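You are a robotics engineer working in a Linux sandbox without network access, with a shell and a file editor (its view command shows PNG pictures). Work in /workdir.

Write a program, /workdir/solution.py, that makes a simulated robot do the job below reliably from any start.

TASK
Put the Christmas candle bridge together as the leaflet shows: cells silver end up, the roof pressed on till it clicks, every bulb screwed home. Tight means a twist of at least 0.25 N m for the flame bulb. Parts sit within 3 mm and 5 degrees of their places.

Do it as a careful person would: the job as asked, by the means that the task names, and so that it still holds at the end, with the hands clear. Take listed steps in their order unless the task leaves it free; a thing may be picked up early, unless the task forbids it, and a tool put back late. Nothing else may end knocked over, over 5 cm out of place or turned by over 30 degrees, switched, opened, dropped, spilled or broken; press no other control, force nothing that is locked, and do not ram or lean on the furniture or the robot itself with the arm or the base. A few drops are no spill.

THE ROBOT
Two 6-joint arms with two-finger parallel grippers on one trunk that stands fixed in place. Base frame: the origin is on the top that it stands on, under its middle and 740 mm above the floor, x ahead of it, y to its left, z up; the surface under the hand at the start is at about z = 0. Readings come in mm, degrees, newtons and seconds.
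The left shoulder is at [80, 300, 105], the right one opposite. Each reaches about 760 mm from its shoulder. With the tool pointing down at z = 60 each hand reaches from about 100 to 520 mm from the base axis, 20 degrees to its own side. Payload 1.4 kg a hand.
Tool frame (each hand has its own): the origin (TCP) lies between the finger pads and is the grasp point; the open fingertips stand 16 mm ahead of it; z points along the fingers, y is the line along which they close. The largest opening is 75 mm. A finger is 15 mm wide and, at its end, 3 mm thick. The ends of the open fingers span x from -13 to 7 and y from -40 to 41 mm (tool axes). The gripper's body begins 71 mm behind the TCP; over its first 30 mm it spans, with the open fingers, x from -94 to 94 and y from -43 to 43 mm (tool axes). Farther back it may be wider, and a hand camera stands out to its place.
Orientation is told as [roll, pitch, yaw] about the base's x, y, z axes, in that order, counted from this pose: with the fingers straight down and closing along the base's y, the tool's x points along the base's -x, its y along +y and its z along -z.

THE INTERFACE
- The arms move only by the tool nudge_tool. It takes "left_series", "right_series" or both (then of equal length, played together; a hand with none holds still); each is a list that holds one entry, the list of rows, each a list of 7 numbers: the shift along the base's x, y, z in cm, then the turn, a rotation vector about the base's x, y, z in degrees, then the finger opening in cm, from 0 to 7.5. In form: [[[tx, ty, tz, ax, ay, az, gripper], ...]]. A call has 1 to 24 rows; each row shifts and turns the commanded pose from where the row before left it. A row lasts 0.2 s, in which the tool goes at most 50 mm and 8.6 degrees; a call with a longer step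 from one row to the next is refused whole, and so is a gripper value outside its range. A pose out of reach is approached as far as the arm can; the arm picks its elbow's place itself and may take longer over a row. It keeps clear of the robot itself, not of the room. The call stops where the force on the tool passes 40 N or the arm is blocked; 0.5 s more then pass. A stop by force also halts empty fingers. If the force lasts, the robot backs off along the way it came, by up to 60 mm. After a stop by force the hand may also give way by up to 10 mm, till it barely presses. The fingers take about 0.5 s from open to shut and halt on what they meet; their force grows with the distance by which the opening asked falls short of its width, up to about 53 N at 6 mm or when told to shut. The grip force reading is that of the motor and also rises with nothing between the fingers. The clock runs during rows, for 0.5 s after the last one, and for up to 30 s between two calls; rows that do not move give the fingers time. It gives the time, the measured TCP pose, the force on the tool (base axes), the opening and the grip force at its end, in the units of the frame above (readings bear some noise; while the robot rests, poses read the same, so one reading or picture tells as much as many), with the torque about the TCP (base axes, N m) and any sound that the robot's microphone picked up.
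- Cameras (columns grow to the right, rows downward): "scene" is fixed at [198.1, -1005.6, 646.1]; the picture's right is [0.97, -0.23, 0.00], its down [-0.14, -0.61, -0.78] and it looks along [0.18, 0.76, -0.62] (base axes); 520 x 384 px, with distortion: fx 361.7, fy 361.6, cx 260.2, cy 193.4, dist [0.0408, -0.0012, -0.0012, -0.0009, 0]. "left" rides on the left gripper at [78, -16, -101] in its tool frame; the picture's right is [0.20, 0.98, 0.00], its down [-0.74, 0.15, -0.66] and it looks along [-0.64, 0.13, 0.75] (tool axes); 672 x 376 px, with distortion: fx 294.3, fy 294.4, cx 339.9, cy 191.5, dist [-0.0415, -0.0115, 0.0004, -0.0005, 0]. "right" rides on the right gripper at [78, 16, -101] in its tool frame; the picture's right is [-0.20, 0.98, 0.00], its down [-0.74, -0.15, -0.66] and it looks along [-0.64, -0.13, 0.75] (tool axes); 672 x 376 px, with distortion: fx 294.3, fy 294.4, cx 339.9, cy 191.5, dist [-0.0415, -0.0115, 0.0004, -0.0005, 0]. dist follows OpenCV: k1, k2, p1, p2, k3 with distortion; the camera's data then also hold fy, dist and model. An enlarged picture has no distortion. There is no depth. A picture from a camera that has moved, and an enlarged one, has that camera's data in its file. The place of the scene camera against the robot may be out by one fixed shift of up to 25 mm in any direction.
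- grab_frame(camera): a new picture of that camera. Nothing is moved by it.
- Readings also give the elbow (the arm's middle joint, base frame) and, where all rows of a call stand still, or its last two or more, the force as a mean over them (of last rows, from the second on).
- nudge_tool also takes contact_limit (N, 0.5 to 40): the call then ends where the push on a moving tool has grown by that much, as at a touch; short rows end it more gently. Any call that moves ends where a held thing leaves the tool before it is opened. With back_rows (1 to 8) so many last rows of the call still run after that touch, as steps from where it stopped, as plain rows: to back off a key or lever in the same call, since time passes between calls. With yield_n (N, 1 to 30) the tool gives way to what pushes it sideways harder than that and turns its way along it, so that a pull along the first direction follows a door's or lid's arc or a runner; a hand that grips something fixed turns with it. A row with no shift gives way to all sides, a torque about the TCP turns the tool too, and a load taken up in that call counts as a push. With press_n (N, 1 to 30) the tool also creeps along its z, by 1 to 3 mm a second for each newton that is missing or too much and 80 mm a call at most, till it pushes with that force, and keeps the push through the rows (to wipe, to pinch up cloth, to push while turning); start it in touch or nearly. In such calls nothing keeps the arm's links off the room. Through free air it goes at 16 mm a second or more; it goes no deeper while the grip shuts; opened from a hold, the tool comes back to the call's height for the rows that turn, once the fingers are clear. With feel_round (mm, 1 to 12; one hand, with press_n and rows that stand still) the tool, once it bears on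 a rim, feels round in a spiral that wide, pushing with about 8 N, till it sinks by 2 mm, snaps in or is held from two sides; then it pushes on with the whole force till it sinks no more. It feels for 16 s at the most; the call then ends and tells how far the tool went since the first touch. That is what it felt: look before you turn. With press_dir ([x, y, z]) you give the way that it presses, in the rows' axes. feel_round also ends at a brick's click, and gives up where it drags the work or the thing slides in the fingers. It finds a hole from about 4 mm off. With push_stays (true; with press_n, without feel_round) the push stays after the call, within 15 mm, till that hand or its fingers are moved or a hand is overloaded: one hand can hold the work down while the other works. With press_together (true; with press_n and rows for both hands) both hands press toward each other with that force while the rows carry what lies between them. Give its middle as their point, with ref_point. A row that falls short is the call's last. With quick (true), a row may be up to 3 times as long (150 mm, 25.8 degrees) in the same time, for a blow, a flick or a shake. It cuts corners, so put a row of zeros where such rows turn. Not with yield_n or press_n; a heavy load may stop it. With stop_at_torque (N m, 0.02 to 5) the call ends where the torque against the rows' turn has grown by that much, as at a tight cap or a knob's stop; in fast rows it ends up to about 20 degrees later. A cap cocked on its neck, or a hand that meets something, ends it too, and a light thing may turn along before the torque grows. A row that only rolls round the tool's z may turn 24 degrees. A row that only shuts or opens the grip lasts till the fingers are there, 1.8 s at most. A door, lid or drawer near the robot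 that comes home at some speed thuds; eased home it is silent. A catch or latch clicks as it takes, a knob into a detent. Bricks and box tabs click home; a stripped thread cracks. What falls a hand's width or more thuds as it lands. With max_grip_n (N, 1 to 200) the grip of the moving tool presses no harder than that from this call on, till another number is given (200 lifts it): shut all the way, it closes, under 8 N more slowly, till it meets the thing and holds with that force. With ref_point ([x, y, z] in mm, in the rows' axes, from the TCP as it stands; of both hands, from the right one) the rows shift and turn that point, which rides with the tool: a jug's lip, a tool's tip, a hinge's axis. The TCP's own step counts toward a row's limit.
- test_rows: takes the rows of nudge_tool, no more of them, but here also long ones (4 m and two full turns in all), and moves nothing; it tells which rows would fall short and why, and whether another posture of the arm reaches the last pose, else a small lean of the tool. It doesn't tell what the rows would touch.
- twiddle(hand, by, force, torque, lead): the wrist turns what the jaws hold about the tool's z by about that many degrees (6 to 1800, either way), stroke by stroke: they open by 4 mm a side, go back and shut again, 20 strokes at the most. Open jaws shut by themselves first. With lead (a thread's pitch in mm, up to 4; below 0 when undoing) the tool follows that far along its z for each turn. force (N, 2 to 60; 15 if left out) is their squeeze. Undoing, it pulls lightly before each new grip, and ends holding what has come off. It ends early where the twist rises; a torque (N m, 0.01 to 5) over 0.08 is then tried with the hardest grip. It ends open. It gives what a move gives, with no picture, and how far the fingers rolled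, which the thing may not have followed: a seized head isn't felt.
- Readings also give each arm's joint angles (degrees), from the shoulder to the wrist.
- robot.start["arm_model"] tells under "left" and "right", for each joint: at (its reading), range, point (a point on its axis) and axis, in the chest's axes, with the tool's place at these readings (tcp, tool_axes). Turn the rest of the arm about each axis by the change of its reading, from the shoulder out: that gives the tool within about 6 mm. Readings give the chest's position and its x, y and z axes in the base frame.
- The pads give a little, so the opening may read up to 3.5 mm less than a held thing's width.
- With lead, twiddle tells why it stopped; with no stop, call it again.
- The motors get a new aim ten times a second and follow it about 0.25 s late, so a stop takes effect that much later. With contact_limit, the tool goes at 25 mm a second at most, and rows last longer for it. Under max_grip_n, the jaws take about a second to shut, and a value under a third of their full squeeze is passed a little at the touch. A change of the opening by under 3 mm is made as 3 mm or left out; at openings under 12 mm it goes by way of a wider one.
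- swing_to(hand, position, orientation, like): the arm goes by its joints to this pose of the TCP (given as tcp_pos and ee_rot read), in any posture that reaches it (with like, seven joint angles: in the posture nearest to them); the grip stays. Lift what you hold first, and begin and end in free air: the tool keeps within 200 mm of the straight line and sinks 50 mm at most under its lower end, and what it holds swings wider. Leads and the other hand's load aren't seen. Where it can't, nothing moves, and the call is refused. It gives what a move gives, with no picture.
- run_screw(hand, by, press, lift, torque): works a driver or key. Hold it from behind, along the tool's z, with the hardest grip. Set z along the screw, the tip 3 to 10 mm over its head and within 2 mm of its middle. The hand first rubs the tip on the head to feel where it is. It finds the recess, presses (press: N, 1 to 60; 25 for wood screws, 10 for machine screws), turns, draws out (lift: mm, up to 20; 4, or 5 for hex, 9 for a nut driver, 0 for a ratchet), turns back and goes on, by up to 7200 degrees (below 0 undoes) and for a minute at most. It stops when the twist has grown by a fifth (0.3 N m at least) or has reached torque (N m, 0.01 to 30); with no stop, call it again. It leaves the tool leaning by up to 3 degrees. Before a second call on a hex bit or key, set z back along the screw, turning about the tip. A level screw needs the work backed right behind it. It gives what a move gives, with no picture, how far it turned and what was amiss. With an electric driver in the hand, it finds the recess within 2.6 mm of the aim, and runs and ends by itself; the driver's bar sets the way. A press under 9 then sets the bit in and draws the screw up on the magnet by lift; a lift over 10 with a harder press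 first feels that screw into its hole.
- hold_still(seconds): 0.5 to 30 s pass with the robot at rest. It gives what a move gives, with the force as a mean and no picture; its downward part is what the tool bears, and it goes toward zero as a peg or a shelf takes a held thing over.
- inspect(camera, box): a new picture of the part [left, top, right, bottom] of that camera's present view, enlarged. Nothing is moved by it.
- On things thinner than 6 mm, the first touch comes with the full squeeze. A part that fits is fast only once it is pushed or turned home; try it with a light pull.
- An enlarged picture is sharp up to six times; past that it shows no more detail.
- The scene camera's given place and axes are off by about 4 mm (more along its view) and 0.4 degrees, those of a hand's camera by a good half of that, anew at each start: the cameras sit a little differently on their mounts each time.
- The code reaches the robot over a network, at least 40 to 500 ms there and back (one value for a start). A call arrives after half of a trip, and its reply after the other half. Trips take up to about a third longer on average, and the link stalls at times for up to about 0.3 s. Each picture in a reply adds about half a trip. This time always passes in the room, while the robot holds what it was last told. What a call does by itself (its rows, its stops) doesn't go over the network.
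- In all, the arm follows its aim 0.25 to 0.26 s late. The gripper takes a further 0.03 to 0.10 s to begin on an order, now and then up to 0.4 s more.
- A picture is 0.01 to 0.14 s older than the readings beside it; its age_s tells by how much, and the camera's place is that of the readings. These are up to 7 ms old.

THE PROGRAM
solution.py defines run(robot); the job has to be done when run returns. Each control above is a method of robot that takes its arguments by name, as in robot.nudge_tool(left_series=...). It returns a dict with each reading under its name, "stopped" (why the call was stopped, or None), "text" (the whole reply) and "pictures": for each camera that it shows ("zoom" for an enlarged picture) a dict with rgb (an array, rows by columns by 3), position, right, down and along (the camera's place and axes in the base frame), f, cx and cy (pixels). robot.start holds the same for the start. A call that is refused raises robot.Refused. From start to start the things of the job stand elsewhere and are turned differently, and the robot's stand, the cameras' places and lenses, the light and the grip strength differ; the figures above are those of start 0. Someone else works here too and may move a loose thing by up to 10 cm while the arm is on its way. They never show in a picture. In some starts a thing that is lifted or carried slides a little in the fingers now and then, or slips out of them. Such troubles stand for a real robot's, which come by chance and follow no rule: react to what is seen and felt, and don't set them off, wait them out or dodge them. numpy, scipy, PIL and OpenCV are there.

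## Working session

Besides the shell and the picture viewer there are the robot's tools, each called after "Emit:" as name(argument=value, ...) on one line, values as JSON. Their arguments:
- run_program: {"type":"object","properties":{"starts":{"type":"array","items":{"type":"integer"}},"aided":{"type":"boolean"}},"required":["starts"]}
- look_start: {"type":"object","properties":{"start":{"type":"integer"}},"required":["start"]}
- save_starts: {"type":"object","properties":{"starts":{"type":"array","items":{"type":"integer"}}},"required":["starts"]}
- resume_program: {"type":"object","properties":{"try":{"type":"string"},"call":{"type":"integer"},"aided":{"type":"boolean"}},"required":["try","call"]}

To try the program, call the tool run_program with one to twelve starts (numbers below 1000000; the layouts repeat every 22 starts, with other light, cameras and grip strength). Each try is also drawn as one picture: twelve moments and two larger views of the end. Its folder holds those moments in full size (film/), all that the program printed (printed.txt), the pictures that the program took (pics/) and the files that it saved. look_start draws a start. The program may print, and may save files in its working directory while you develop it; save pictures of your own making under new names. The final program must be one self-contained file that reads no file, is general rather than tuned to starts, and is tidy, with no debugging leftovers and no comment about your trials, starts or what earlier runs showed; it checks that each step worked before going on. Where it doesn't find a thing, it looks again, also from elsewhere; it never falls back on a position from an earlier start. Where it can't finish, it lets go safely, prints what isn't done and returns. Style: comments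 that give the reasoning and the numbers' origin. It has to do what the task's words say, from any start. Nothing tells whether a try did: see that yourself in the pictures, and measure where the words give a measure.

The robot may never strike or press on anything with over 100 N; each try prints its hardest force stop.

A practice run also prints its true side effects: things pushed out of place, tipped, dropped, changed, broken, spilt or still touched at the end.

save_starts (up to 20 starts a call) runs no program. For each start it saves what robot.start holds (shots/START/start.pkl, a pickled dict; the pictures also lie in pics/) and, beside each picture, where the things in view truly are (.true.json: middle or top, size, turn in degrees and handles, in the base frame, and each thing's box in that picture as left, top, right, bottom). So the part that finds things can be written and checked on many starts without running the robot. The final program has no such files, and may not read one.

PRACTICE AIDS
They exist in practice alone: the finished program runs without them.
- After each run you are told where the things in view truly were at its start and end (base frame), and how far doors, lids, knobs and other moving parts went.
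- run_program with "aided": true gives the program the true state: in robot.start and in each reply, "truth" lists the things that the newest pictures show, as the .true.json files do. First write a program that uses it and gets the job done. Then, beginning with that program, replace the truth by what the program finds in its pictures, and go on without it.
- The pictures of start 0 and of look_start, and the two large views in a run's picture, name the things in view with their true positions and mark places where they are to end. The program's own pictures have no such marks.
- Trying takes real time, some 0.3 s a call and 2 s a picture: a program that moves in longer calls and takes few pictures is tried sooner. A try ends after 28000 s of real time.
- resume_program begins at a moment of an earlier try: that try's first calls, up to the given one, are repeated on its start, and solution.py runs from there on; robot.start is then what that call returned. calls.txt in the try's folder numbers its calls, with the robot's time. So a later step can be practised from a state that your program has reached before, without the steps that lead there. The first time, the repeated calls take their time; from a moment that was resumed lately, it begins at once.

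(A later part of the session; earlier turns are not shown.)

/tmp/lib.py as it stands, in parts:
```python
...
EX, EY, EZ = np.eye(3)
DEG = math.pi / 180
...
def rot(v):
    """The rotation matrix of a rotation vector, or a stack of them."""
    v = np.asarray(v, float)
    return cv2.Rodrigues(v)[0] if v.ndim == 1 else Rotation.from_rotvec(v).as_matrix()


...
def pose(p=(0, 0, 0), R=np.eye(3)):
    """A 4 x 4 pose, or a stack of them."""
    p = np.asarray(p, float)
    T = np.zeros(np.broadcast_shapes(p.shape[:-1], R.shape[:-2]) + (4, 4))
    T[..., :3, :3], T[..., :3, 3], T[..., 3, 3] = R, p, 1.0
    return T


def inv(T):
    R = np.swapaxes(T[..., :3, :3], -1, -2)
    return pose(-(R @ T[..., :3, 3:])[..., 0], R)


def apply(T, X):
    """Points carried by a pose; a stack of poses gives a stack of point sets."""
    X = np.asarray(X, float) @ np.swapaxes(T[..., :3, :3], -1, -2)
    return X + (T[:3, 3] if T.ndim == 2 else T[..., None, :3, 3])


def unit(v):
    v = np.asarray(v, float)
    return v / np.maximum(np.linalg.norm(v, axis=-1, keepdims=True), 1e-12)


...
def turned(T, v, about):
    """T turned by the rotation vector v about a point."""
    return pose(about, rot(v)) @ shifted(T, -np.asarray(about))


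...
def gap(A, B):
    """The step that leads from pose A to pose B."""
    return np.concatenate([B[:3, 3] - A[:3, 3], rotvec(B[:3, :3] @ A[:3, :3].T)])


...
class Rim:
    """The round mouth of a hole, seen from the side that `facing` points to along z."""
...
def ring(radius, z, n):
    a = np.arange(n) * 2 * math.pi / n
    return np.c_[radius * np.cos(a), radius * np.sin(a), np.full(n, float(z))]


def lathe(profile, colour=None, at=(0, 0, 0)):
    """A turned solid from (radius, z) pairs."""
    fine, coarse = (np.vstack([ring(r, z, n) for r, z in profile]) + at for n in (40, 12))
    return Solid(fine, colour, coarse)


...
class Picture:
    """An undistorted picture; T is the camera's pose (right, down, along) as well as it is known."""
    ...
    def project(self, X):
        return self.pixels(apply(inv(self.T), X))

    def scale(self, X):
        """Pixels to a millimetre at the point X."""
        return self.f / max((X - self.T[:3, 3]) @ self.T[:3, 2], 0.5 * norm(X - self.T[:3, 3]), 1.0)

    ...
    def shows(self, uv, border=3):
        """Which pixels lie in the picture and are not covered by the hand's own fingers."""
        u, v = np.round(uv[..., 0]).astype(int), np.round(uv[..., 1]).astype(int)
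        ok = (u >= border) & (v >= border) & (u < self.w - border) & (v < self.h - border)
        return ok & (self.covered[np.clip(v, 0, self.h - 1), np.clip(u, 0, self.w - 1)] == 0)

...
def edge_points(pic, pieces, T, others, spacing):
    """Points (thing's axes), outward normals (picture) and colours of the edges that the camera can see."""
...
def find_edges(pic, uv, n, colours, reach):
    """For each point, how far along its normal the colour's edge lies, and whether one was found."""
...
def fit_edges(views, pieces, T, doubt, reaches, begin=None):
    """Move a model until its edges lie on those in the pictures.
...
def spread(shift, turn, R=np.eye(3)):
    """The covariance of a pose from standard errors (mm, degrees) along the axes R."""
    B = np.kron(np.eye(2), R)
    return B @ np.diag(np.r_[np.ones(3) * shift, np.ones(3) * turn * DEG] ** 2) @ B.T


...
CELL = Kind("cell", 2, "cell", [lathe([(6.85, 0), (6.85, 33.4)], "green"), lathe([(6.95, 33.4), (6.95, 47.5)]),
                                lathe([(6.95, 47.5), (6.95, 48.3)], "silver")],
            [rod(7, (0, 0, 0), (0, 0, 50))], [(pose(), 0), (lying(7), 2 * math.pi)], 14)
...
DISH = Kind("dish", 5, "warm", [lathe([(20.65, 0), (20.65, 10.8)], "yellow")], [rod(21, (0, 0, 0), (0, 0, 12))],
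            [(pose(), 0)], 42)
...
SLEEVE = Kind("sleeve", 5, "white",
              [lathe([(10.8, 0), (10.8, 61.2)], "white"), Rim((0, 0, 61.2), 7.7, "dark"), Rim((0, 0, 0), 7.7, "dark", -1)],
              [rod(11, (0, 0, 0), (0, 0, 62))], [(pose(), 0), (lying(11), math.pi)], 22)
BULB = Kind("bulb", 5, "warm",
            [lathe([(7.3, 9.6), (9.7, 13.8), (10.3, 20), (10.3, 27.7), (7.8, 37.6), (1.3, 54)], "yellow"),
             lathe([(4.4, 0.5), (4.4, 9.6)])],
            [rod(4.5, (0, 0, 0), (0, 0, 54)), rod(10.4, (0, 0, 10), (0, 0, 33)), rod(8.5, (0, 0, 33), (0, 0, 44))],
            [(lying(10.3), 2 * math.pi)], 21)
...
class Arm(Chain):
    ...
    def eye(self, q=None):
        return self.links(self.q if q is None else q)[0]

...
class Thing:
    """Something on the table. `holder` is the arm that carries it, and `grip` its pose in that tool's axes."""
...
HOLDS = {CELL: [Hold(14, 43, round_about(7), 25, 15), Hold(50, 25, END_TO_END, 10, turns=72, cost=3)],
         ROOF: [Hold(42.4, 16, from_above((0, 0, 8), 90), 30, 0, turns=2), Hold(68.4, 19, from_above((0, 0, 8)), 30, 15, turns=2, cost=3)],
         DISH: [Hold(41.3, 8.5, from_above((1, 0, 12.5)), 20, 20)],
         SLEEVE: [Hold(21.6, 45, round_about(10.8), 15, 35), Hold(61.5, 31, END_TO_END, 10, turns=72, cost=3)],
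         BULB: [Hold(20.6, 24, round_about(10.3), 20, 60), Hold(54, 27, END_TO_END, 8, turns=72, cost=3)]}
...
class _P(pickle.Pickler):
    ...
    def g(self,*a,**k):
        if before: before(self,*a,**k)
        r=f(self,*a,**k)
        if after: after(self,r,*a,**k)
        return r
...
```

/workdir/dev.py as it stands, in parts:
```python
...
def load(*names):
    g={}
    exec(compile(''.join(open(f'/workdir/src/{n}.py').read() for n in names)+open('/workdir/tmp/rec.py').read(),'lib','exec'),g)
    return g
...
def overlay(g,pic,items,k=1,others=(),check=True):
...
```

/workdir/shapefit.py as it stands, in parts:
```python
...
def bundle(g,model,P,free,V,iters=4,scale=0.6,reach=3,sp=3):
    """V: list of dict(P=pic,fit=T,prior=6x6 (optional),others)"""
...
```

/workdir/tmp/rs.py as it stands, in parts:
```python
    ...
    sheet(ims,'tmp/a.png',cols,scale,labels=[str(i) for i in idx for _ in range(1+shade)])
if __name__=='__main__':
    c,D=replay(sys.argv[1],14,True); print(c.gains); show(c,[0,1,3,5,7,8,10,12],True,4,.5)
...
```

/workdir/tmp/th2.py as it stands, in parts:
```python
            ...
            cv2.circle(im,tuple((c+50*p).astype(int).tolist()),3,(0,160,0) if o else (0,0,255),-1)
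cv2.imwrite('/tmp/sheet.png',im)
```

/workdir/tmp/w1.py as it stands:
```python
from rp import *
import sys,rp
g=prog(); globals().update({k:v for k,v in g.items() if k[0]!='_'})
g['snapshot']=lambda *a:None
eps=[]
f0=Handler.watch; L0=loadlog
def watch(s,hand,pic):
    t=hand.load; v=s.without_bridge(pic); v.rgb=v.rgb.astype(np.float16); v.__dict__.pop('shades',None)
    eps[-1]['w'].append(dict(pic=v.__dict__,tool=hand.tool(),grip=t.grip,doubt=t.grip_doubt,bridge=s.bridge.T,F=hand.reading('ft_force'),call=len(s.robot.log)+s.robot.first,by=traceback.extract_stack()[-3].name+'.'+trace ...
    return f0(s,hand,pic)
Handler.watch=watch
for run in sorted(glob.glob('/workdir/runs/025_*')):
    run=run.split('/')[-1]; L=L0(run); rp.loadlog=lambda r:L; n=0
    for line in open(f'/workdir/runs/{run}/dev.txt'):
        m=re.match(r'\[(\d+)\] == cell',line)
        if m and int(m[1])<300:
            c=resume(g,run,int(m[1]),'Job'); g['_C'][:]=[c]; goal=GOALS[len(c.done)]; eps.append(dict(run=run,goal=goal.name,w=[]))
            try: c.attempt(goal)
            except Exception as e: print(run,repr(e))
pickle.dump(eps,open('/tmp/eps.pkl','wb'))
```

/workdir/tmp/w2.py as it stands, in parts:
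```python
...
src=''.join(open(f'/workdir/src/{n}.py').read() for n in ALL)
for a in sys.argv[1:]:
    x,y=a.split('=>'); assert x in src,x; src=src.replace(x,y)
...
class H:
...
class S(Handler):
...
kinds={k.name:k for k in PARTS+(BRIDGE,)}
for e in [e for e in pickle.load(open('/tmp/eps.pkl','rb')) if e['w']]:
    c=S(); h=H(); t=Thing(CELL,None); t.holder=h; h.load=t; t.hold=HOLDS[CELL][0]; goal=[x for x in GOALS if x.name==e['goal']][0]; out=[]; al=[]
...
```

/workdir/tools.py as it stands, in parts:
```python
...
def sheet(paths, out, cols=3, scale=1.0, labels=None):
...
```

```bash
cd /workdir && cat > tmp/w3.py <<'E'
exec(open('/workdir/tmp/w2.py').read().split('for e in [e')[0])
ims=[]; R={}
for e in [e for e in pickle.load(open('/tmp/eps.pkl','rb')) if len(e['w'])>4]:
    c=S(); h=H(); t=Thing(CELL,None); t.holder=h; h.load=t; t.hold=HOLDS[CELL][0]
    for k,w in enumerate(e['w'][:3]):
        p=Picture.__new__(Picture); p.__dict__.update(w['pic']); p.rgb=p.rgb.astype(np.float32)
        h.T=w['tool']; c.o=[(kinds[n].pieces,T) for n,T in w['others']]; t.grip=e['w'][0]['grip']
        T=h.T@t.grip; ray=unit(apply(T,CELL.centre)-p.T[:3,3]); Sg=spread(1.5,0.5); Sg[:3,:3]-=2.24*np.outer(ray,ray)
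        fit=c.fit(p,t,Sg); X,uv,n,o=edge_points(p,CELL.pieces,fit.T,c.o,3)
        d,good=find_edges(p,uv,n,np.array([str(s.colour) for s in CELL.pieces])[o],6); d=d/p.scale(apply(T,CELL.centre))
        ax=unit(p.project(apply(fit.T,50*EZ))-p.project(fit.T[:3,3])); a=n@ax
        grp={'foot':(o==0)&(a<-.7),'side':(o==0)&(abs(a)<.3),'topnear':(o==2)&(a<-.7),'topfar':(o==2)&(a>.7),'topside':(o==2)&(abs(a)<.5)}
        for kk,m in grp.items():
            if (m&good).sum()>2: R.setdefault((kk,k>0),[]).append(np.median(d[m&good]))
        if k in(0,2) and len(ims)<8:
            im=overlay(g,p,[(CELL.pieces,fit.T)],2,c.o); u,v=(2*p.project(apply(fit.T,CELL.centre))).astype(int); ims.append(cv2.getRectSubPix(im,(220,520),(float(u),float(v))))
for k,v in sorted(R.items()): print(k,len(v),np.percentile(v,[10,50,90]))
cv2.imwrite('/tmp/sheet.png',np.hstack(ims))
E
./py tmp/w3.py
```

```text
('foot', False) 15 [-0.08 -0.01  0.04]
('foot', True) 30 [-0.08  0.02  0.12]
('side', False) 15 [-0.16 -0.02  0.04]
('side', True) 30 [-0.05  0.04  0.12]
('topfar', False) 15 [-0.63 -0.5  -0.01]
('topfar', True) 28 [-0.63 -0.36 -0.02]
('topnear', False) 15 [-0.73 -0.12 -0.02]
('topnear', True) 30 [-0.67 -0.16  0.01]
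```

View /tmp/sheet.png

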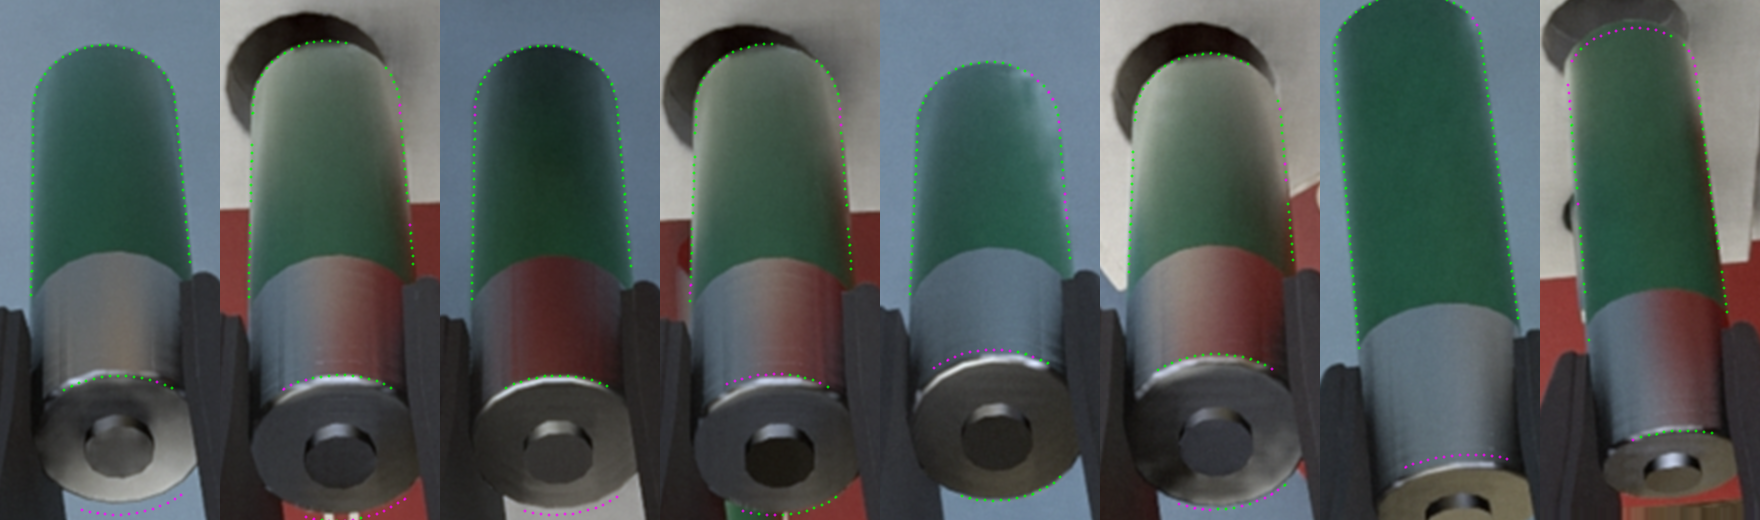

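```bash
cd /workdir && cat > tmp/w4.py <<'E'
exec(open('/workdir/tmp/w2.py').read().split('for e in [e')[0].replace('sys.argv[1:]','[]'))
EP=[e for e in pickle.load(open('/tmp/eps.pkl','rb')) if len(e['w'])>4]
for e in EP:
    for w in e['w']: p=Picture.__new__(Picture); p.__dict__.update(w['pic']); p.rgb=p.rgb.astype(np.float32); w['p']=p
def run(r,zb,zt,rt,show=False):
    CELL.pieces=[lathe([(r,0),(r,zb)],'green'),lathe([(r,zb),(r,zt-0.7),(rt,zt)],'silver')]
    R={}; dep=[]
    for e in EP:
        c=S(); h=H(); t=Thing(CELL,None); t.holder=h; h.load=t; t.hold=HOLDS[CELL][0]; dd=[]
        for k,w in enumerate(e['w'][:4]):
            p=w['p']; h.T=w['tool']; c.o=[(kinds[n].pieces,T) for n,T in w['others']]; t.grip=e['w'][0]['grip']
            T=h.T@t.grip; ray=unit(apply(T,CELL.centre)-p.T[:3,3]); Sg=spread(1.5,0.5); Sg[:3,:3]-=2.24*np.outer(ray,ray)
            fit=c.fit(p,t,Sg); X,uv,n,o=edge_points(p,CELL.pieces,fit.T,c.o,3)
            d,good=find_edges(p,uv,n,np.array([str(s.colour) for s in CELL.pieces])[o],6); d=d/p.scale(apply(T,CELL.centre))
            ax=unit(p.project(apply(fit.T,50*EZ))-p.project(fit.T[:3,3])); a=n@ax
            grp={'foot':(o==0)&(a<-.7),'side':(o==0)&(abs(a)<.3),'bound':(o==1)&(a<-.7),'topfar':(o==1)&(a>.7),'sside':(o==1)&(abs(a)<.3)}
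            for kk,m in grp.items():
                if (m&good).sum()>2: R.setdefault(kk,[]).append(np.median(d[m&good]))
            dd.append((c.fit(p,t,spread(3,1)).T-T)[:3,3]@ray)
        dep.append(dd)
    print((r,zb,zt,rt),{k:np.percentile(v,[15,50,85]).round(2).tolist() for k,v in R.items()}); dep=np.array(dep); print('   depth',dep.mean(1).round(1),'within',dep.std(1).mean().round(2))
for a in sys.argv[1:]: run(*eval(a))
E
./py tmp/w4.py 6.9,33.4,48.3,6.4 6.9,33.0,47.8,6.4  6.9,32.8,47.5,6.3
```

```text
(6.9, 33.4, 48.3, 6.4) {'foot': [-0.04, 0.04, 0.1], 'side': [-0.12, -0.0, 0.07], 'bound': [0.04, 0.13, 0.2], 'topfar': [0.1, 0.21, 0.34]}
   depth [-0.4 -1.9 -2.7 -1.1 -1.7 -1.8 -4.2 -1.2 -0.3 -0.1 -0.6 -2.4 -2.1 -2.  -2.2] within 0.24
(6.9, 33.0, 47.8, 6.4) {'foot': [-0.02, 0.03, 0.1], 'side': [-0.07, -0.0, 0.07], 'bound': [-0.03, 0.05, 0.13], 'topfar': [0.17, 0.46, 0.57]}
   depth [-1.2 -2.8 -3.5 -2.2 -2.4 -2.8 -5.2 -2.1 -1.3 -0.8 -1.4 -3.2 -2.9 -2.8 -3.1] within 0.28
(6.9, 32.8, 47.5, 6.3) {'foot': [-0.03, 0.04, 0.12], 'side': [-0.07, 0.0, 0.07], 'bound': [-0.02, 0.03, 0.09], 'topfar': [0.46, 0.66, 0.74], 'sside': [0.18, 0.18, 0.18]}
   depth [-2.3 -3.7 -4.1 -2.6 -3.3 -3.7 -5.9 -3.1 -1.  -1.1 -2.3 -4.1 -3.8 -3.8 -4.2] within 0.42
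```

```bash
cd /workdir && ./py tmp/w4.py 6.9,33.4,48.8,6.4 6.9,33.6,49.0,6.3 ; OLD='lathe([(6.85, 0), (6.85, 33.4)], "green"), lathe([(6.95, 33.4), (6.95, 47.5)]),
                                lathe([(6.95, 47.5), (6.95, 48.3)], "silver")'; ./py tmp/w2.py "$OLD=>lathe([(6.9,0),(6.9,33.4)],'green'),lathe([(6.9,33.4),(6.9,48.1),(6.4,48.8)],'silver')"
```

```text
(6.9, 33.4, 48.8, 6.4) {'foot': [-0.13, -0.03, 0.04], 'side': [-0.13, -0.02, 0.06], 'bound': [-0.08, 0.02, 0.08], 'topfar': [-0.12, 0.0, 0.06]}
   depth [ 1.8 -0.  -0.7  0.8  0.1  0.1 -2.3  0.8  1.   1.5  1.4 -0.4  0.   0.1 -0.2] within 0.15
(6.9, 33.6, 49.0, 6.3) {'foot': [-0.16, -0.03, 0.03], 'side': [-0.14, -0.03, 0.06], 'bound': [-0.06, 0.05, 0.1], 'topfar': [-0.1, 0.03, 0.07]}
   depth [ 1.6 -0.2 -0.7  1.1 -0.1  0.  -2.4  0.7  1.1  1.3  1.2 -0.7 -0.2 -0.1 -0.4] within 0.15
start0 cell 1 -0.7r -0.7r -0.6r | 1.1 1.2 1.3 1.3 1.3 1.0 1.0 1.0 1.0 1.0 1.1 1.1
start0 cell 1 -1.7s | 0.1 0.0 0.0 -0.0 -0.1 -0.1
start11 cell 1  | -0.3 -0.5 -0.6 -0.7 -0.8 -0.8?
start11 cell 2 -2.0s | 0.5 1.4 1.3 1.2 1.2 1.2
start12 cell 1 -0.4r -0.3r -0.3r | -0.0 0.0 -0.0 -0.0 -0.1 -0.1 -0.1 -0.2 -0.3 -0.3 -0.3 -0.4 -0.4 -0.4
start12 cell 1  | 0.4 0.5
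start2 cell 1 -0.2r -0.8r -1.2s | 0.1 0.0 0.0 0.0 -0.1 -0.0 -0.2 -0.4 -0.1 -0.1 -0.1 -0.1 -0.1 -0.1 -0.1 -0.0
start2 cell 2 -0.8s | -1.1 -1.6 -1.8 -2.0 -2.2 -2.3 -2.3
start3 cell 1 -0.1r -0.7s | 0.6 0.6 0.6 0.5 0.5 0.5 0.5 0.3 0.3 0.4 0.4 0.4 0.4 0.4 0.4
start3 cell 2 0.5r -1.0s | 0.6 0.7 0.8 0.9 0.9 0.9 0.9 0.9 1.0 0.9 0.9 0.9
start4 cell 1 0.3r -0.8s | 0.4 1.0 1.0 0.9 0.9 0.9 0.9 0.9 0.9 0.9 0.9 0.8 0.9 0.8 0.8 0.9
start4 cell 2  | 0.7 0.9 1.0 1.1 1.1 1.2 1.2?
start5 cell 1  | -0.0 -0.2 -0.4 -0.5 -0.6 -0.6
start5 cell 2 -1.5s | 0.1 0.0 -0.0 -0.1 -0.1 -0.1 -0.1 -0.1 -0.1
start9 cell 1  | 0.1 0.1 0.1 -0.0 -0.0
start9 cell 2  | -0.1 -0.1 -0.2 -0.2 -0.2 -0.2
```

```bash
cd /workdir && sed -e "s/== cell/== (dish|sleeve|bulb)/; s/int(m\[1\])<300/cnt.setdefault((run,m[2]),[]).append(1) is None and len(cnt[run,m[2]])<=2/; s/^eps=\[\]/eps=[];cnt={}/; s/eps.pkl/eps2.pkl/; s/try: c.attempt(goal)/try: h=c.fetch(goal); c.thread(h,goal)/; s/            c=resume/            c=resume/" tmp/w1.py > tmp/w1b.py; sed -i "s/if m and cnt/if m and run[-2:] not in ('t0','12') and cnt/" tmp/w1b.py; time ./py tmp/w1b.py 2>&1 | grep -v Trouble | tail -5; ls -la /tmp/eps2.pkl
cat > tmp/w5.py <<'E'
exec(open('/workdir/tmp/w2.py').read().split('for e in [e')[0].replace('sys.argv[1:]','[]'))
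def episodes(kind):
    EP=[e for e in pickle.load(open('/tmp/eps2.pkl','rb')) if len(e['w'])>3 and kind.name in e['goal']]
    for e in EP:
        k=max(i for i,w in enumerate(e['w']) if i==0 or 'take' in w['by']); e['w']=e['w'][k:]
        for w in e['w']: p=Picture.__new__(Picture); p.__dict__.update(w['pic']); p.rgb=p.rgb.astype(np.float32); w['p']=p
    return EP
def setup(kind,w):
    c=S(); h=H(); t=Thing(kind,None); t.holder=h; h.load=t; t.hold=HOLDS[kind][0]; h.T=w['tool']; c.o=[(kinds[n].pieces,T) for n,T in w['others']]; t.grip,t.grip_doubt=w['grip'],w['doubt']; return c,h,t
if __name__=='__main__':
  ims=[]
  P=[lathe([(20.65, 0), (20.65, 10.8)], "yellow"),Rim((0,0,10.8),20.65,'yellow'),Rim((0,0,10.8),18.8,'dark'),Rim((0,0,3),7.7,'dark')]
  for e in episodes(DISH)[:12]:
    w=e['w'][2]; c,h,t=setup(DISH,w); p=w['p']; T=h.T@t.grip
    P2=[lathe([(20.65, 0), (20.65, 10.8)], "yellow")]
    im=overlay(g,p,[(P2,T),(P[1:],T)],1.5,()); u,v=(1.5*p.project(apply(T,DISH.centre))).astype(int); ims.append(cv2.getRectSubPix(im,(440,400),(float(u),float(v))))
  cv2.imwrite('/tmp/sheet.png',np.vstack([np.hstack(ims[:4]),np.hstack(ims[4:8])]))
E
./py tmp/w5.py
```

```text
-rw-r--r-- 1 agent agent 416699771 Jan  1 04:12 /tmp/eps2.pkl
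real	1m7.904s
user	1m4.844s
sys	0m1.703s
```

View /tmp/sheet.png

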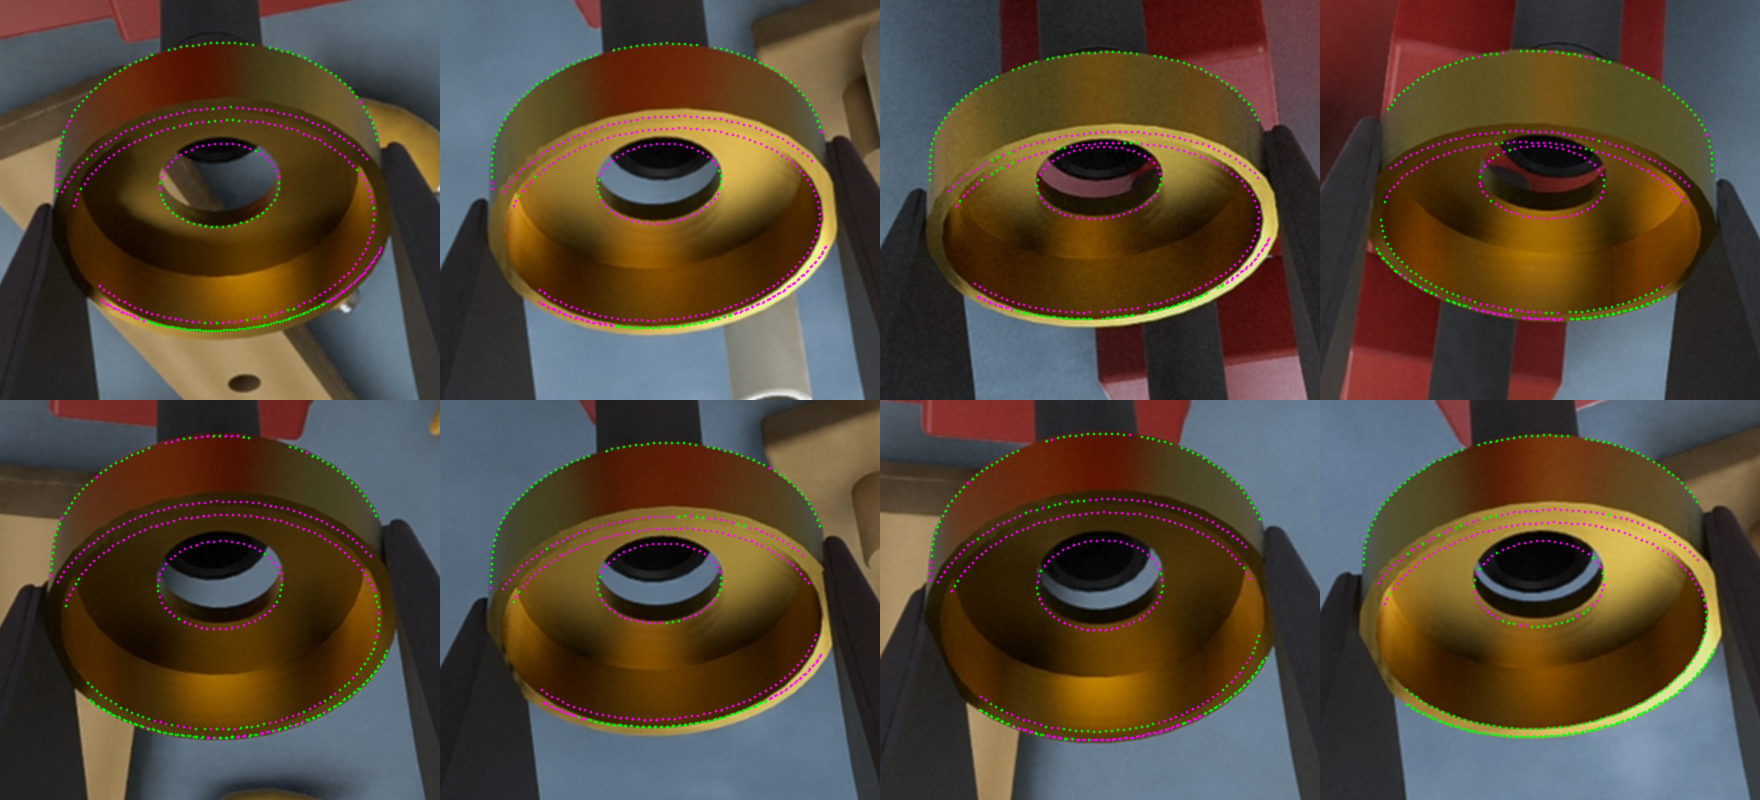

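```bash
cd /workdir && cat shapefit.py | head -50
```

```text
from dev import *
def targets(g,p,S,T,others=(),reach=3,sp=3):
    X,uv,n,o=g['edge_points'](p,S,T,others,sp)
    if not len(X): return uv,o
    d,good=g['find_edges'](p,uv,n,np.array([str(s.colour) for s in S])[o],reach)
    return (uv+d[:,None]*n)[good],o[good]
def resid(p,S,T,tg,o):
    r=np.zeros(len(tg))
    for k in np.unique(o):
        C=p.outline(S[k].corners,T)
        if C is None: continue
        u=p.pixels(C); s=np.roll(u,-1,0)-u; L=np.linalg.norm(s,axis=1); ok=L>1e-3; n=np.c_[s[ok,1],-s[ok,0]]/L[ok,None]
        r[o==k]=(tg[o==k]@n.T-(u[ok]*n).sum(1)).max(1)
    return r
def bundle(g,model,P,free,V,iters=4,scale=0.6,reach=3,sp=3):
    """V: list of dict(P=pic,fit=T,prior=6x6 (optional),others)"""
    P=dict(P); pose,rot,gap=g['pose'],g['rot'],g['gap']
    for it in range(iters):
        S=model(P); Sd=[model({**P,k:P[k]+0.05}) for k in free]
        H=np.eye(len(free))*1e-3; b=np.zeros(len(free)); keep=[]; rr=[]
        for l in V:
            p,T=l['P'],l['fit']; l.setdefault('T0',T); tg,o=targets(g,p,S,T,l.get('others',()),reach,sp)
            if len(tg)<10: continue
            r=resid(p,S,T,tg,o); rr.append(r)
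            A=np.array([(resid(p,s,T,tg,o)-r)/0.05 for s in Sd]).T
            E=np.diag([.05]*3+[3e-4]*3)
            B=np.array([(resid(p,S,pose(T[:3,3]+e[:3],rot(e[3:])@T[:3,:3]),tg,o)-r)/e.sum() for e in E]).T
            w=1/(1+(r/scale)**2)**2/0.16/(1+len(r)/40); pr=l.get('prior',np.diag([1e-3]*3+[10.]*3)); away=gap(l['T0'],T)*('prior' in l)
            Bi=np.linalg.inv((B*w[:,None]).T@B+pr); AB=(A*w[:,None]).T@B; gb=B.T@(w*r)+pr@away
            H+=(A*w[:,None]).T@A-AB@Bi@AB.T; b+=A.T@(w*r)-AB@Bi@gb; keep.append((l,Bi,AB,gb))
        x=-np.linalg.solve(H,b)*1.3
        for k,v in zip(free,x): P[k]+=v
        for l,Bi,AB,gb in keep:
            e=-Bi@(gb+AB.T@x); T=l['fit']; l['fit']=pose(T[:3,3]+e[:3],rot(e[3:])@T[:3,:3])
        rr=np.concatenate(rr)
    print('med',np.median(abs(rr)).round(3),' '.join(f'{k}={P[k]:.2f}({s:.2f})' for k,s in zip(free,np.sqrt(np.diag(np.linalg.inv(H))))))
    return P
```

```bash
cd /workdir && cat > tmp/w6.py <<'E'
__name__='x'
exec(open('/workdir/tmp/w5.py').read())
from shapefit import bundle
V=[]
for e in episodes(DISH):
    for w in e['w'][:3]:
        c,h,t=setup(DISH,w); T=h.T@t.grip; V.append(dict(P=w['p'],fit=T,others=[],prior=np.linalg.inv(spread(2,0)+spread(0,(6,6,.01),T[:3,:3]))))
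def model(P): return [lathe([(P['r0'],0),(P['r1'],P['z1'])],'yellow'),Rim((0,0,P['z1']),P['r1'],'yellow'),Rim((0,0,P['z1']),P['r2'],'dark'),Rim((0,0,P['z3']),P['r3'],'dark')]
ep0=g['edge_points']
def ep(p,S,T,o,sp):
    r=[ep0(p,[s],T,o,sp) for s in S]; return tuple(np.concatenate([x[k] if k<3 else x[k]+i for i,x in enumerate(r)]) for k in range(4))
g['edge_points']=ep
P=dict(r0=20.65,r1=20.65,z1=10.8,r2=18.8,z3=3,r3=7.7)
for v in V: v['fit']=fit_edges([(v['P'],[])],model(P)[1:2]+model(P)[3:],v['fit'],np.linalg.inv(v['prior']),(10,6,4)).T
for reach,sc in ((8,3),(5,1.5),(3,.8),(3,.6)): P=bundle(g,model,P,['r0','z1','r2','z3','r3'],V,3,sc,reach,5)
ims=[]
for v in V[2::3][:8]:
    p=v['P']; im=overlay(g,p,[(model(P),v['fit'])],1.5,()); u,w=(1.5*p.project(apply(v['fit'],DISH.centre))).astype(int); ims.append(cv2.getRectSubPix(im,(440,400),(float(u),float(w))))
cv2.imwrite('/tmp/sheet.png',np.vstack([np.hstack(ims[:4]),np.hstack(ims[4:8])]))
for v in V[::3]: print((gap(v['T0'],v['fit'])[:3]@v['P'].T[:3,:3]).round(1),np.degrees(gap(v['T0'],v['fit'])[3:]@v['P'].T[:3,:3]).round(1))
E
./py tmp/w6.py
```

```text
med 0.523 r0=20.90(0.02) z1=9.69(0.02) r2=19.09(0.01) z3=1.31(0.03) r3=7.88(0.01)
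med 0.358 r0=20.67(0.02) z1=9.77(0.02) r2=18.84(0.01) z3=1.58(0.03) r3=7.86(0.01)
med 0.312 r0=20.66(0.03) z1=9.78(0.03) r2=18.84(0.01) z3=1.62(0.03) r3=7.85(0.01)
med 0.306 r0=20.66(0.03) z1=9.79(0.03) r2=18.84(0.01) z3=1.63(0.04) r3=7.84(0.01)
[0.  0.9 0. ] [-0.8 -0.  -0. ]
[ 0.9  1.4 -2.2] [-0.8  1.1  1.5]
[0.1 1.  0. ] [-0.6  0.1  0. ]
[-0.  1. -0.] [-0.5 -0.   0.1]
[ 0.1  0.9 -0.3] [-0.7  0.1  0.1]
[0.  1.  0.1] [-0.7  0.   0. ]
[ 0.   0.9 -0.2] [-0.6 -0.  -0. ]
[ 0.1  0.8 -0.6] [-0.1  0.   0. ]
[ 0.1  1.  -0.8] [-0.5  0.   0. ]
[ 0.1  1.  -0. ] [-0.5  0.  -0. ]
```

View /tmp/sheet.png

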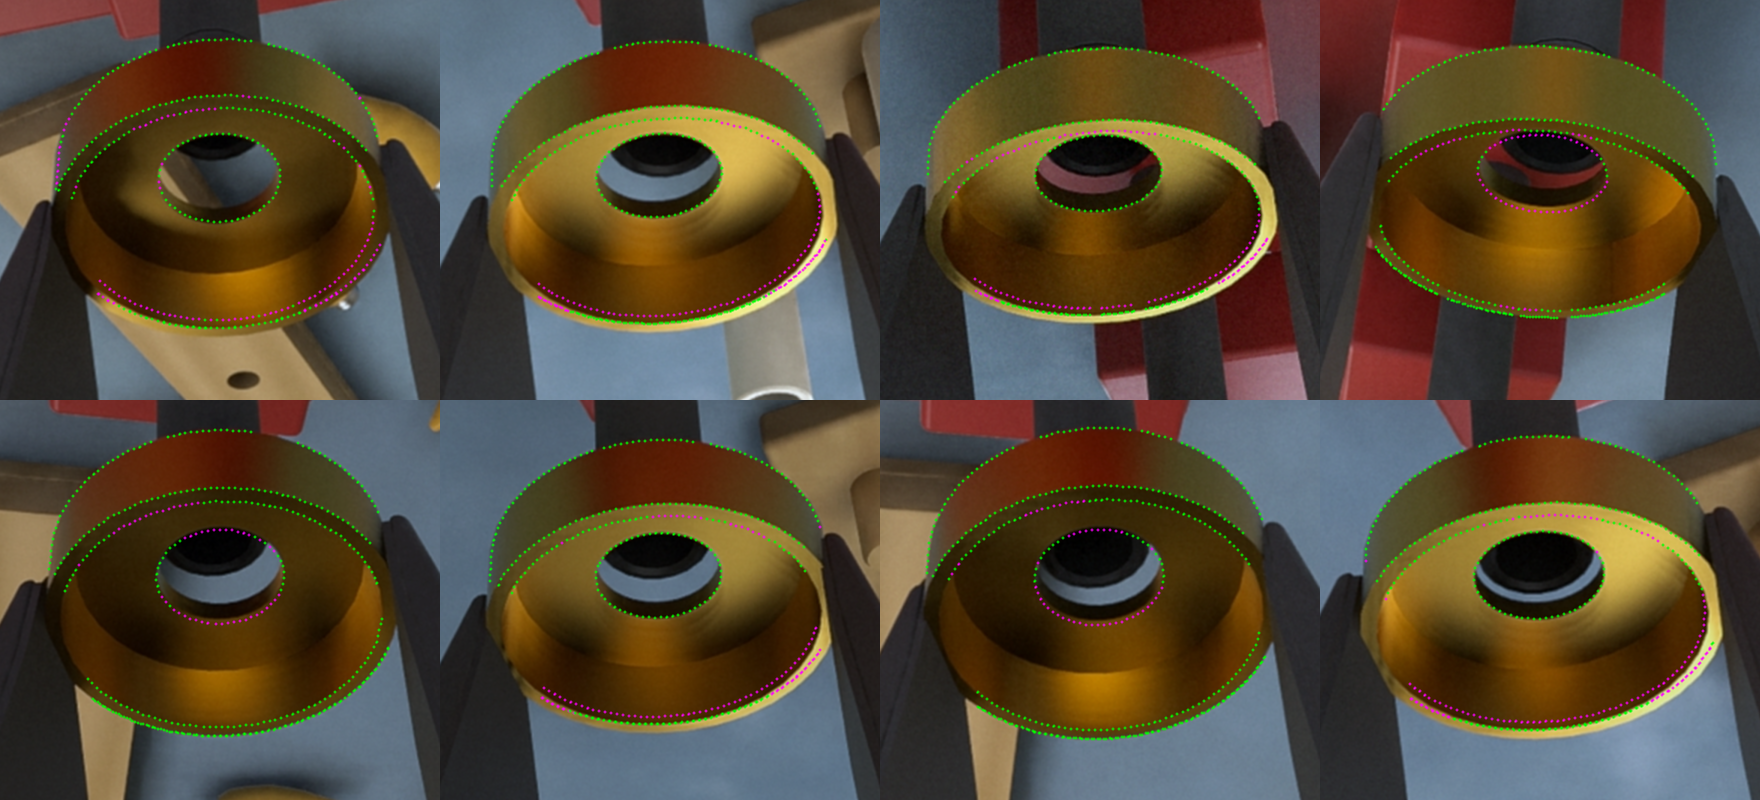

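```bash
cd /workdir && cat > tmp/w7.py <<'E'
exec(open('/workdir/tmp/w6.py').read().split("P=dict(r0")[0])
from scipy.optimize import minimize
V=V[1::3]+V[2::3]
def score(p,P,T,cache={}):
    s=0
    for r,z,wt in ((P['r1'],P['z1'],1),(P['r2'],P['z1'],.6),(P['r3'],P['z3'],1),(P['r0'],0,1)):
        X=apply(T,ring(r,z,90)); uv=p.project(X); ok=p.shows(uv)
        if z==0: ok&=((p.T[:3,3]-X)*(X-T[:3,3])).sum(1)>300
        s+=wt*(cv2.remap(p.G,uv[ok,None].astype(np.float32),None,cv2.INTER_LINEAR)).sum()
    return s
def grad(p,sg):
    L=cv2.GaussianBlur(np.log(p.rgb+8),(0,0),1.0); G=np.sqrt((cv2.Sobel(L,-1,1,0)**2+cv2.Sobel(L,-1,0,1)**2).sum(2)); p.G=cv2.GaussianBlur(np.sqrt(np.minimum(G,1.0)),(0,0),sg)
def mv(T,x): return T@pose((0,0,6))@pose(x[:3],rot(np.r_[x[3:],0]/25))@pose((0,0,-6))
P=dict(r0=20.9,r1=20.9,z1=10.5,r2=19.0,z3=2.2,r3=7.85); keys=['r0','z1','r2','z3','r3']
for it,sg in enumerate((2,1.5,1,1)):
    for v in V:
        p=v['P']; grad(p,sg); best=None; c=apply(v['fit'],(0,0,6))
        for a in ((-4,-2,0,2,4,6) if it<2 else (0,)):
            T0=turned(v['fit'],p.T[:3,0]*a*DEG,c)
            r=minimize(lambda x:-score(p,P,mv(T0,x)),np.zeros(5),method='Nelder-Mead',options=dict(initial_simplex=np.vstack([np.zeros(5),np.eye(5)*.6]),xatol=.02,fatol=.02))
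            if best is None or r.fun<best[0]: best=r.fun,mv(T0,r.x)
        v['fit']=best[1]
    P=bundle(g,model,P,keys,V,3,1.2,3,5)
ims=[]
for v in V[10:18]:
    p=v['P']; im=overlay(g,p,[(model(P),v['fit'])],1.5,()); u,w=(1.5*p.project(apply(v['fit'],DISH.centre))).astype(int); ims.append(cv2.getRectSubPix(im,(440,400),(float(u),float(w))))
cv2.imwrite('/tmp/sheet.png',np.vstack([np.hstack(ims[:4]),np.hstack(ims[4:8])]))
for v in V[::2]: print((gap(v['T0'],v['fit'])[:3]@v['P'].T[:3,:3]).round(1),np.degrees(gap(v['T0'],v['fit'])[3:]@v['P'].T[:3,:3]).round(1))
E
time ./py tmp/w7.py
```

```text
med 0.195 r0=20.81(0.03) z1=10.08(0.03) r2=19.04(0.01) z3=1.11(0.03) r3=7.78(0.01)
med 0.183 r0=20.81(0.02) z1=10.07(0.03) r2=19.04(0.01) z3=1.11(0.03) r3=7.78(0.01)
med 0.18 r0=20.81(0.02) z1=10.07(0.03) r2=19.04(0.01) z3=1.11(0.03) r3=7.78(0.01)
med 0.181 r0=20.81(0.02) z1=10.07(0.03) r2=19.04(0.01) z3=1.11(0.03) r3=7.78(0.01)
[ 0.1  1.  -2.6] [-0.7 -0.2 -0.4]
[ 0.4  1.  -3.3] [-0.   0.5  1. ]
[ 0.1  0.6 -1.6] [-0.2  0.1  0.1]
[ 0.   0.8 -2.3] [-0.3 -0.7 -1. ]
[ 0.1  0.8 -2.5] [-0.2 -0.  -0.1]
[-0.1  0.7 -1.6] [-0.5 -0.2 -0.4]
[ 0.1  0.6 -1.8] [-0.5  0.5  0.8]
[ 0.1  0.6 -1.1] [-0.4 -0.1 -0.1]
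[-0.   0.9 -3. ] [-0.2 -0.8 -1. ]
[ 0.3  0.9 -2.8] [-0.3  0.2  0.2]
real	0m15.862s
user	0m15.468s
sys	0m0.280s
```

View /tmp/sheet.png

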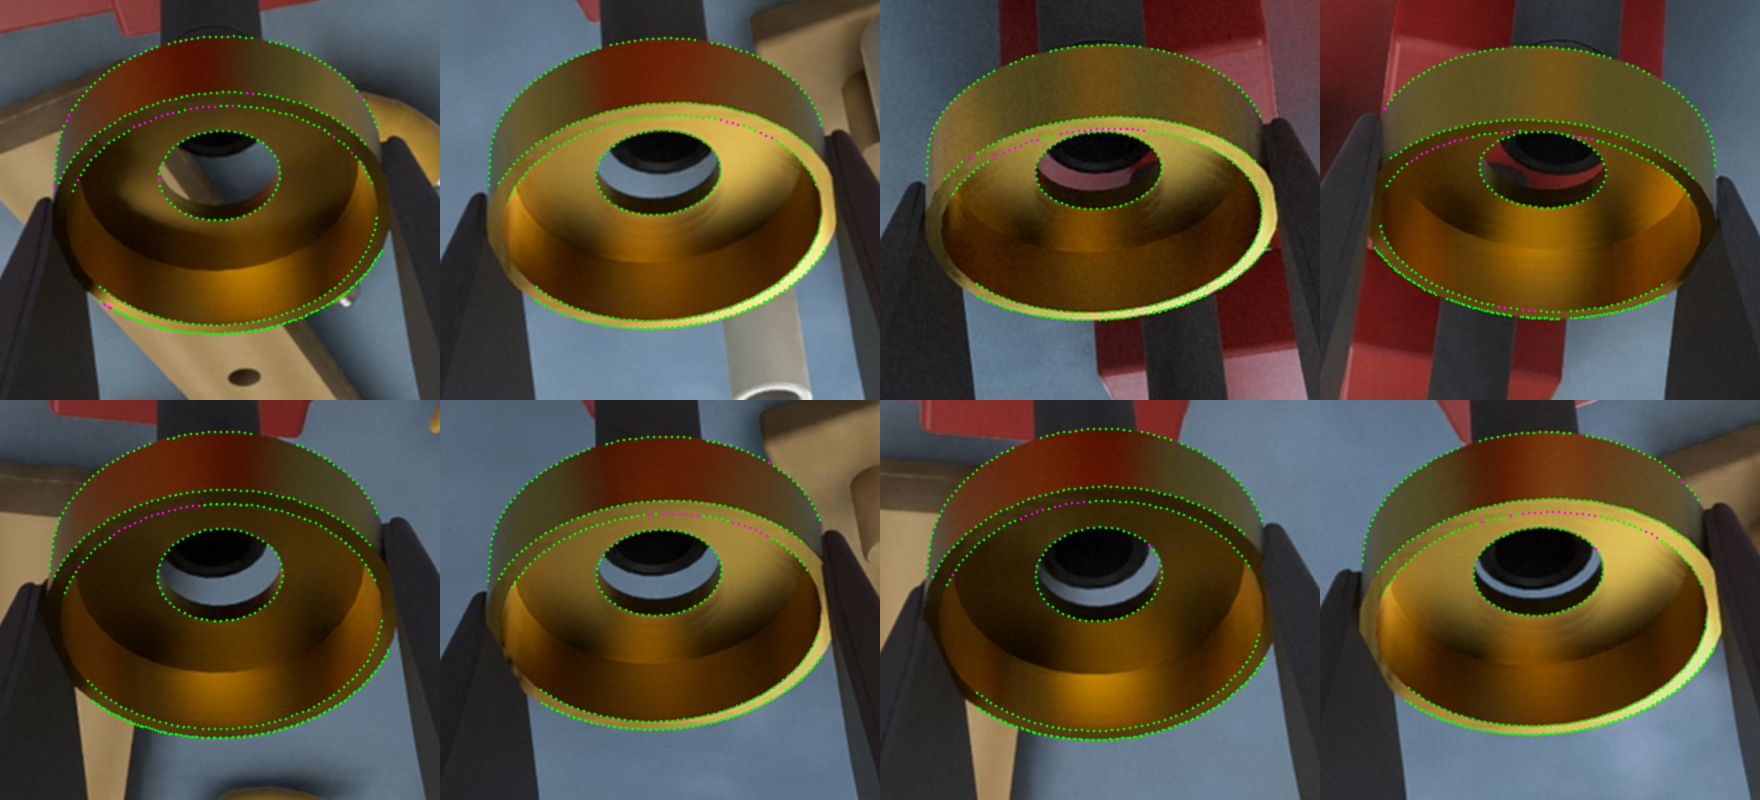

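```bash
cd /workdir && python3 - <<'E'
import json,glob,collections
S=collections.defaultdict(collections.Counter)
for f in glob.glob('shots/*/pics/*.true.json'):
    d=json.load(open(f))
    for t in (d if isinstance(d,list) else d.get('things',d.get('truth',[]))):
        S[t['name']][(tuple(t.get('size',[])),t['centre'][2])]+=1
for k,v in S.items(): print(k,v.most_common(7))
E
```

```text
drip dish [(((42.0, 40.0, 12.0), 6.0), 582)]
candle sleeve [(((22.0, 22.0, 62.0), 31.0), 456), (((22.0, 22.0, 62.0), 10.0), 60), (((22.0, 22.0, 62.0), 43.0), 33), (((22.0, 22.0, 62.0), 22.0), 6), (((22.0, 22.0, 62.0), 18.0), 6), (((22.0, 22.0, 62.0), 23.0), 6), (((22.0, 22.0, 62.0), 19.0), 6)]
green cell [(((14.0, 14.0, 50.0), 25.0), 204), (((14.0, 14.0, 50.0), 30.0), 12)]
flame bulb [(((21.0, 21.0, 54.0), 10.0), 525), (((21.0, 21.0, 54.0), 36.0), 3)]
cottage roof [(((70.0, 44.0, 41.0), 21.0), 21)]
```

```bash
cd /workdir && cat > tmp/w8.py <<'E'
__name__='x'
exec(open('/workdir/tmp/w5.py').read())
from shapefit import bundle
ims=[]
def go(kind,model,P,keys):
    V=[]
    for e in episodes(kind):
        for w in e['w'][1:4]:
            c,h,t=setup(kind,w); T=h.T@t.grip; V.append(dict(P=w['p'],fit=T,others=c.o,prior=np.linalg.inv(spread(1.5,0)+spread(0,(1.5,1.5,.01),T[:3,:3]))))
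    for reach,sc in ((6,2),(4,1),(3,.6)): P=bundle(g,model,P,keys,V,3,sc,reach,5)
    for v in V[1::3][:7]:
        p=v['P']; im=overlay(g,p,[(model(P),v['fit'])],2,v['others']); u,w=(2*p.project(apply(v['fit'],kind.centre))).astype(int); ims.append(cv2.getRectSubPix(im,(240,500),(float(u),float(w))))
    print(np.array([gap(v['T0'],v['fit'])[:3]@v['P'].T[:3,:3] for v in V[1::3]]).T.round(1))
go(SLEEVE,lambda P:[lathe([(P['r'],P['z0']),(P['r'],P['z1'])],'white'),Rim((0,0,62),P['b'],'dark')],dict(r=10.8,z0=.4,z1=61.6,b=7.7),['r','z1','b'])
go(BULB,lambda P:[lathe([(P['a'],9.6),(P['b'],13.8),(P['c'],20),(P['d'],27.7),(P['e'],37.6),(P['g'],45),(P['f'],54)],'yellow'),lathe([(P['t'],P['z0']),(P['r'],P['z1']),(P['r'],9.6)],'silver')],dict(a=7.3,b=9.7,c=10.3,d=10.3,e=7.8,g=4.9,f=1.3,t=2.8,z0=.2,z1=2,r=4.4),['a','b','e','g','f','t','z0','r'])
while len(ims)<14: ims.append(ims[-1])
cv2.imwrite('/tmp/sheet.png',np.vstack([np.hstack(ims[:7]),np.hstack(ims[7:14])]))
E
./py tmp/w8.py
```

```text
med 0.135 r=10.85(0.02) z1=61.56(0.10) b=7.70(31.62)
med 0.122 r=10.85(0.02) z1=61.57(0.10) b=7.70(31.62)
med 0.112 r=10.85(0.02) z1=61.57(0.10) b=7.70(31.62)
[[-0.  -0.   0.1 -0.   0.   0.  -0.  -0.  -0.  -0.  -0.1 -0.1]
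 [-0.3 -0.4 -0.9 -0.1 -0.1 -0.3 -0.2 -0.4 -0.3 -0.2 -0.4 -0.4]
 [-0.3  0.1  1.3 -0.7 -0.9 -0.6 -0.3 -0.  -0.5 -0.6  0.2  0. ]]
med 0.266 a=7.14(0.05) b=9.53(0.04) e=7.79(0.04) g=4.84(0.03) f=1.11(0.05) t=2.87(0.07) z0=0.36(0.04) r=4.25(0.02)
med 0.233 a=6.99(0.06) b=9.48(0.04) e=7.79(0.04) g=4.88(0.04) f=1.21(0.05) t=2.77(0.09) z0=0.48(0.05) r=4.23(0.02)
med 0.207 a=7.10(0.06) b=9.52(0.05) e=7.78(0.05) g=4.91(0.04) f=1.25(0.06) t=2.81(0.08) z0=0.34(0.06) r=4.26(0.03)
[[ 0.1 -0.  -0.   0.1]
 [-0.4 -0.2 -0.3  1. ]
 [ 0.8 -0.4  0.5 -1.7]]
```

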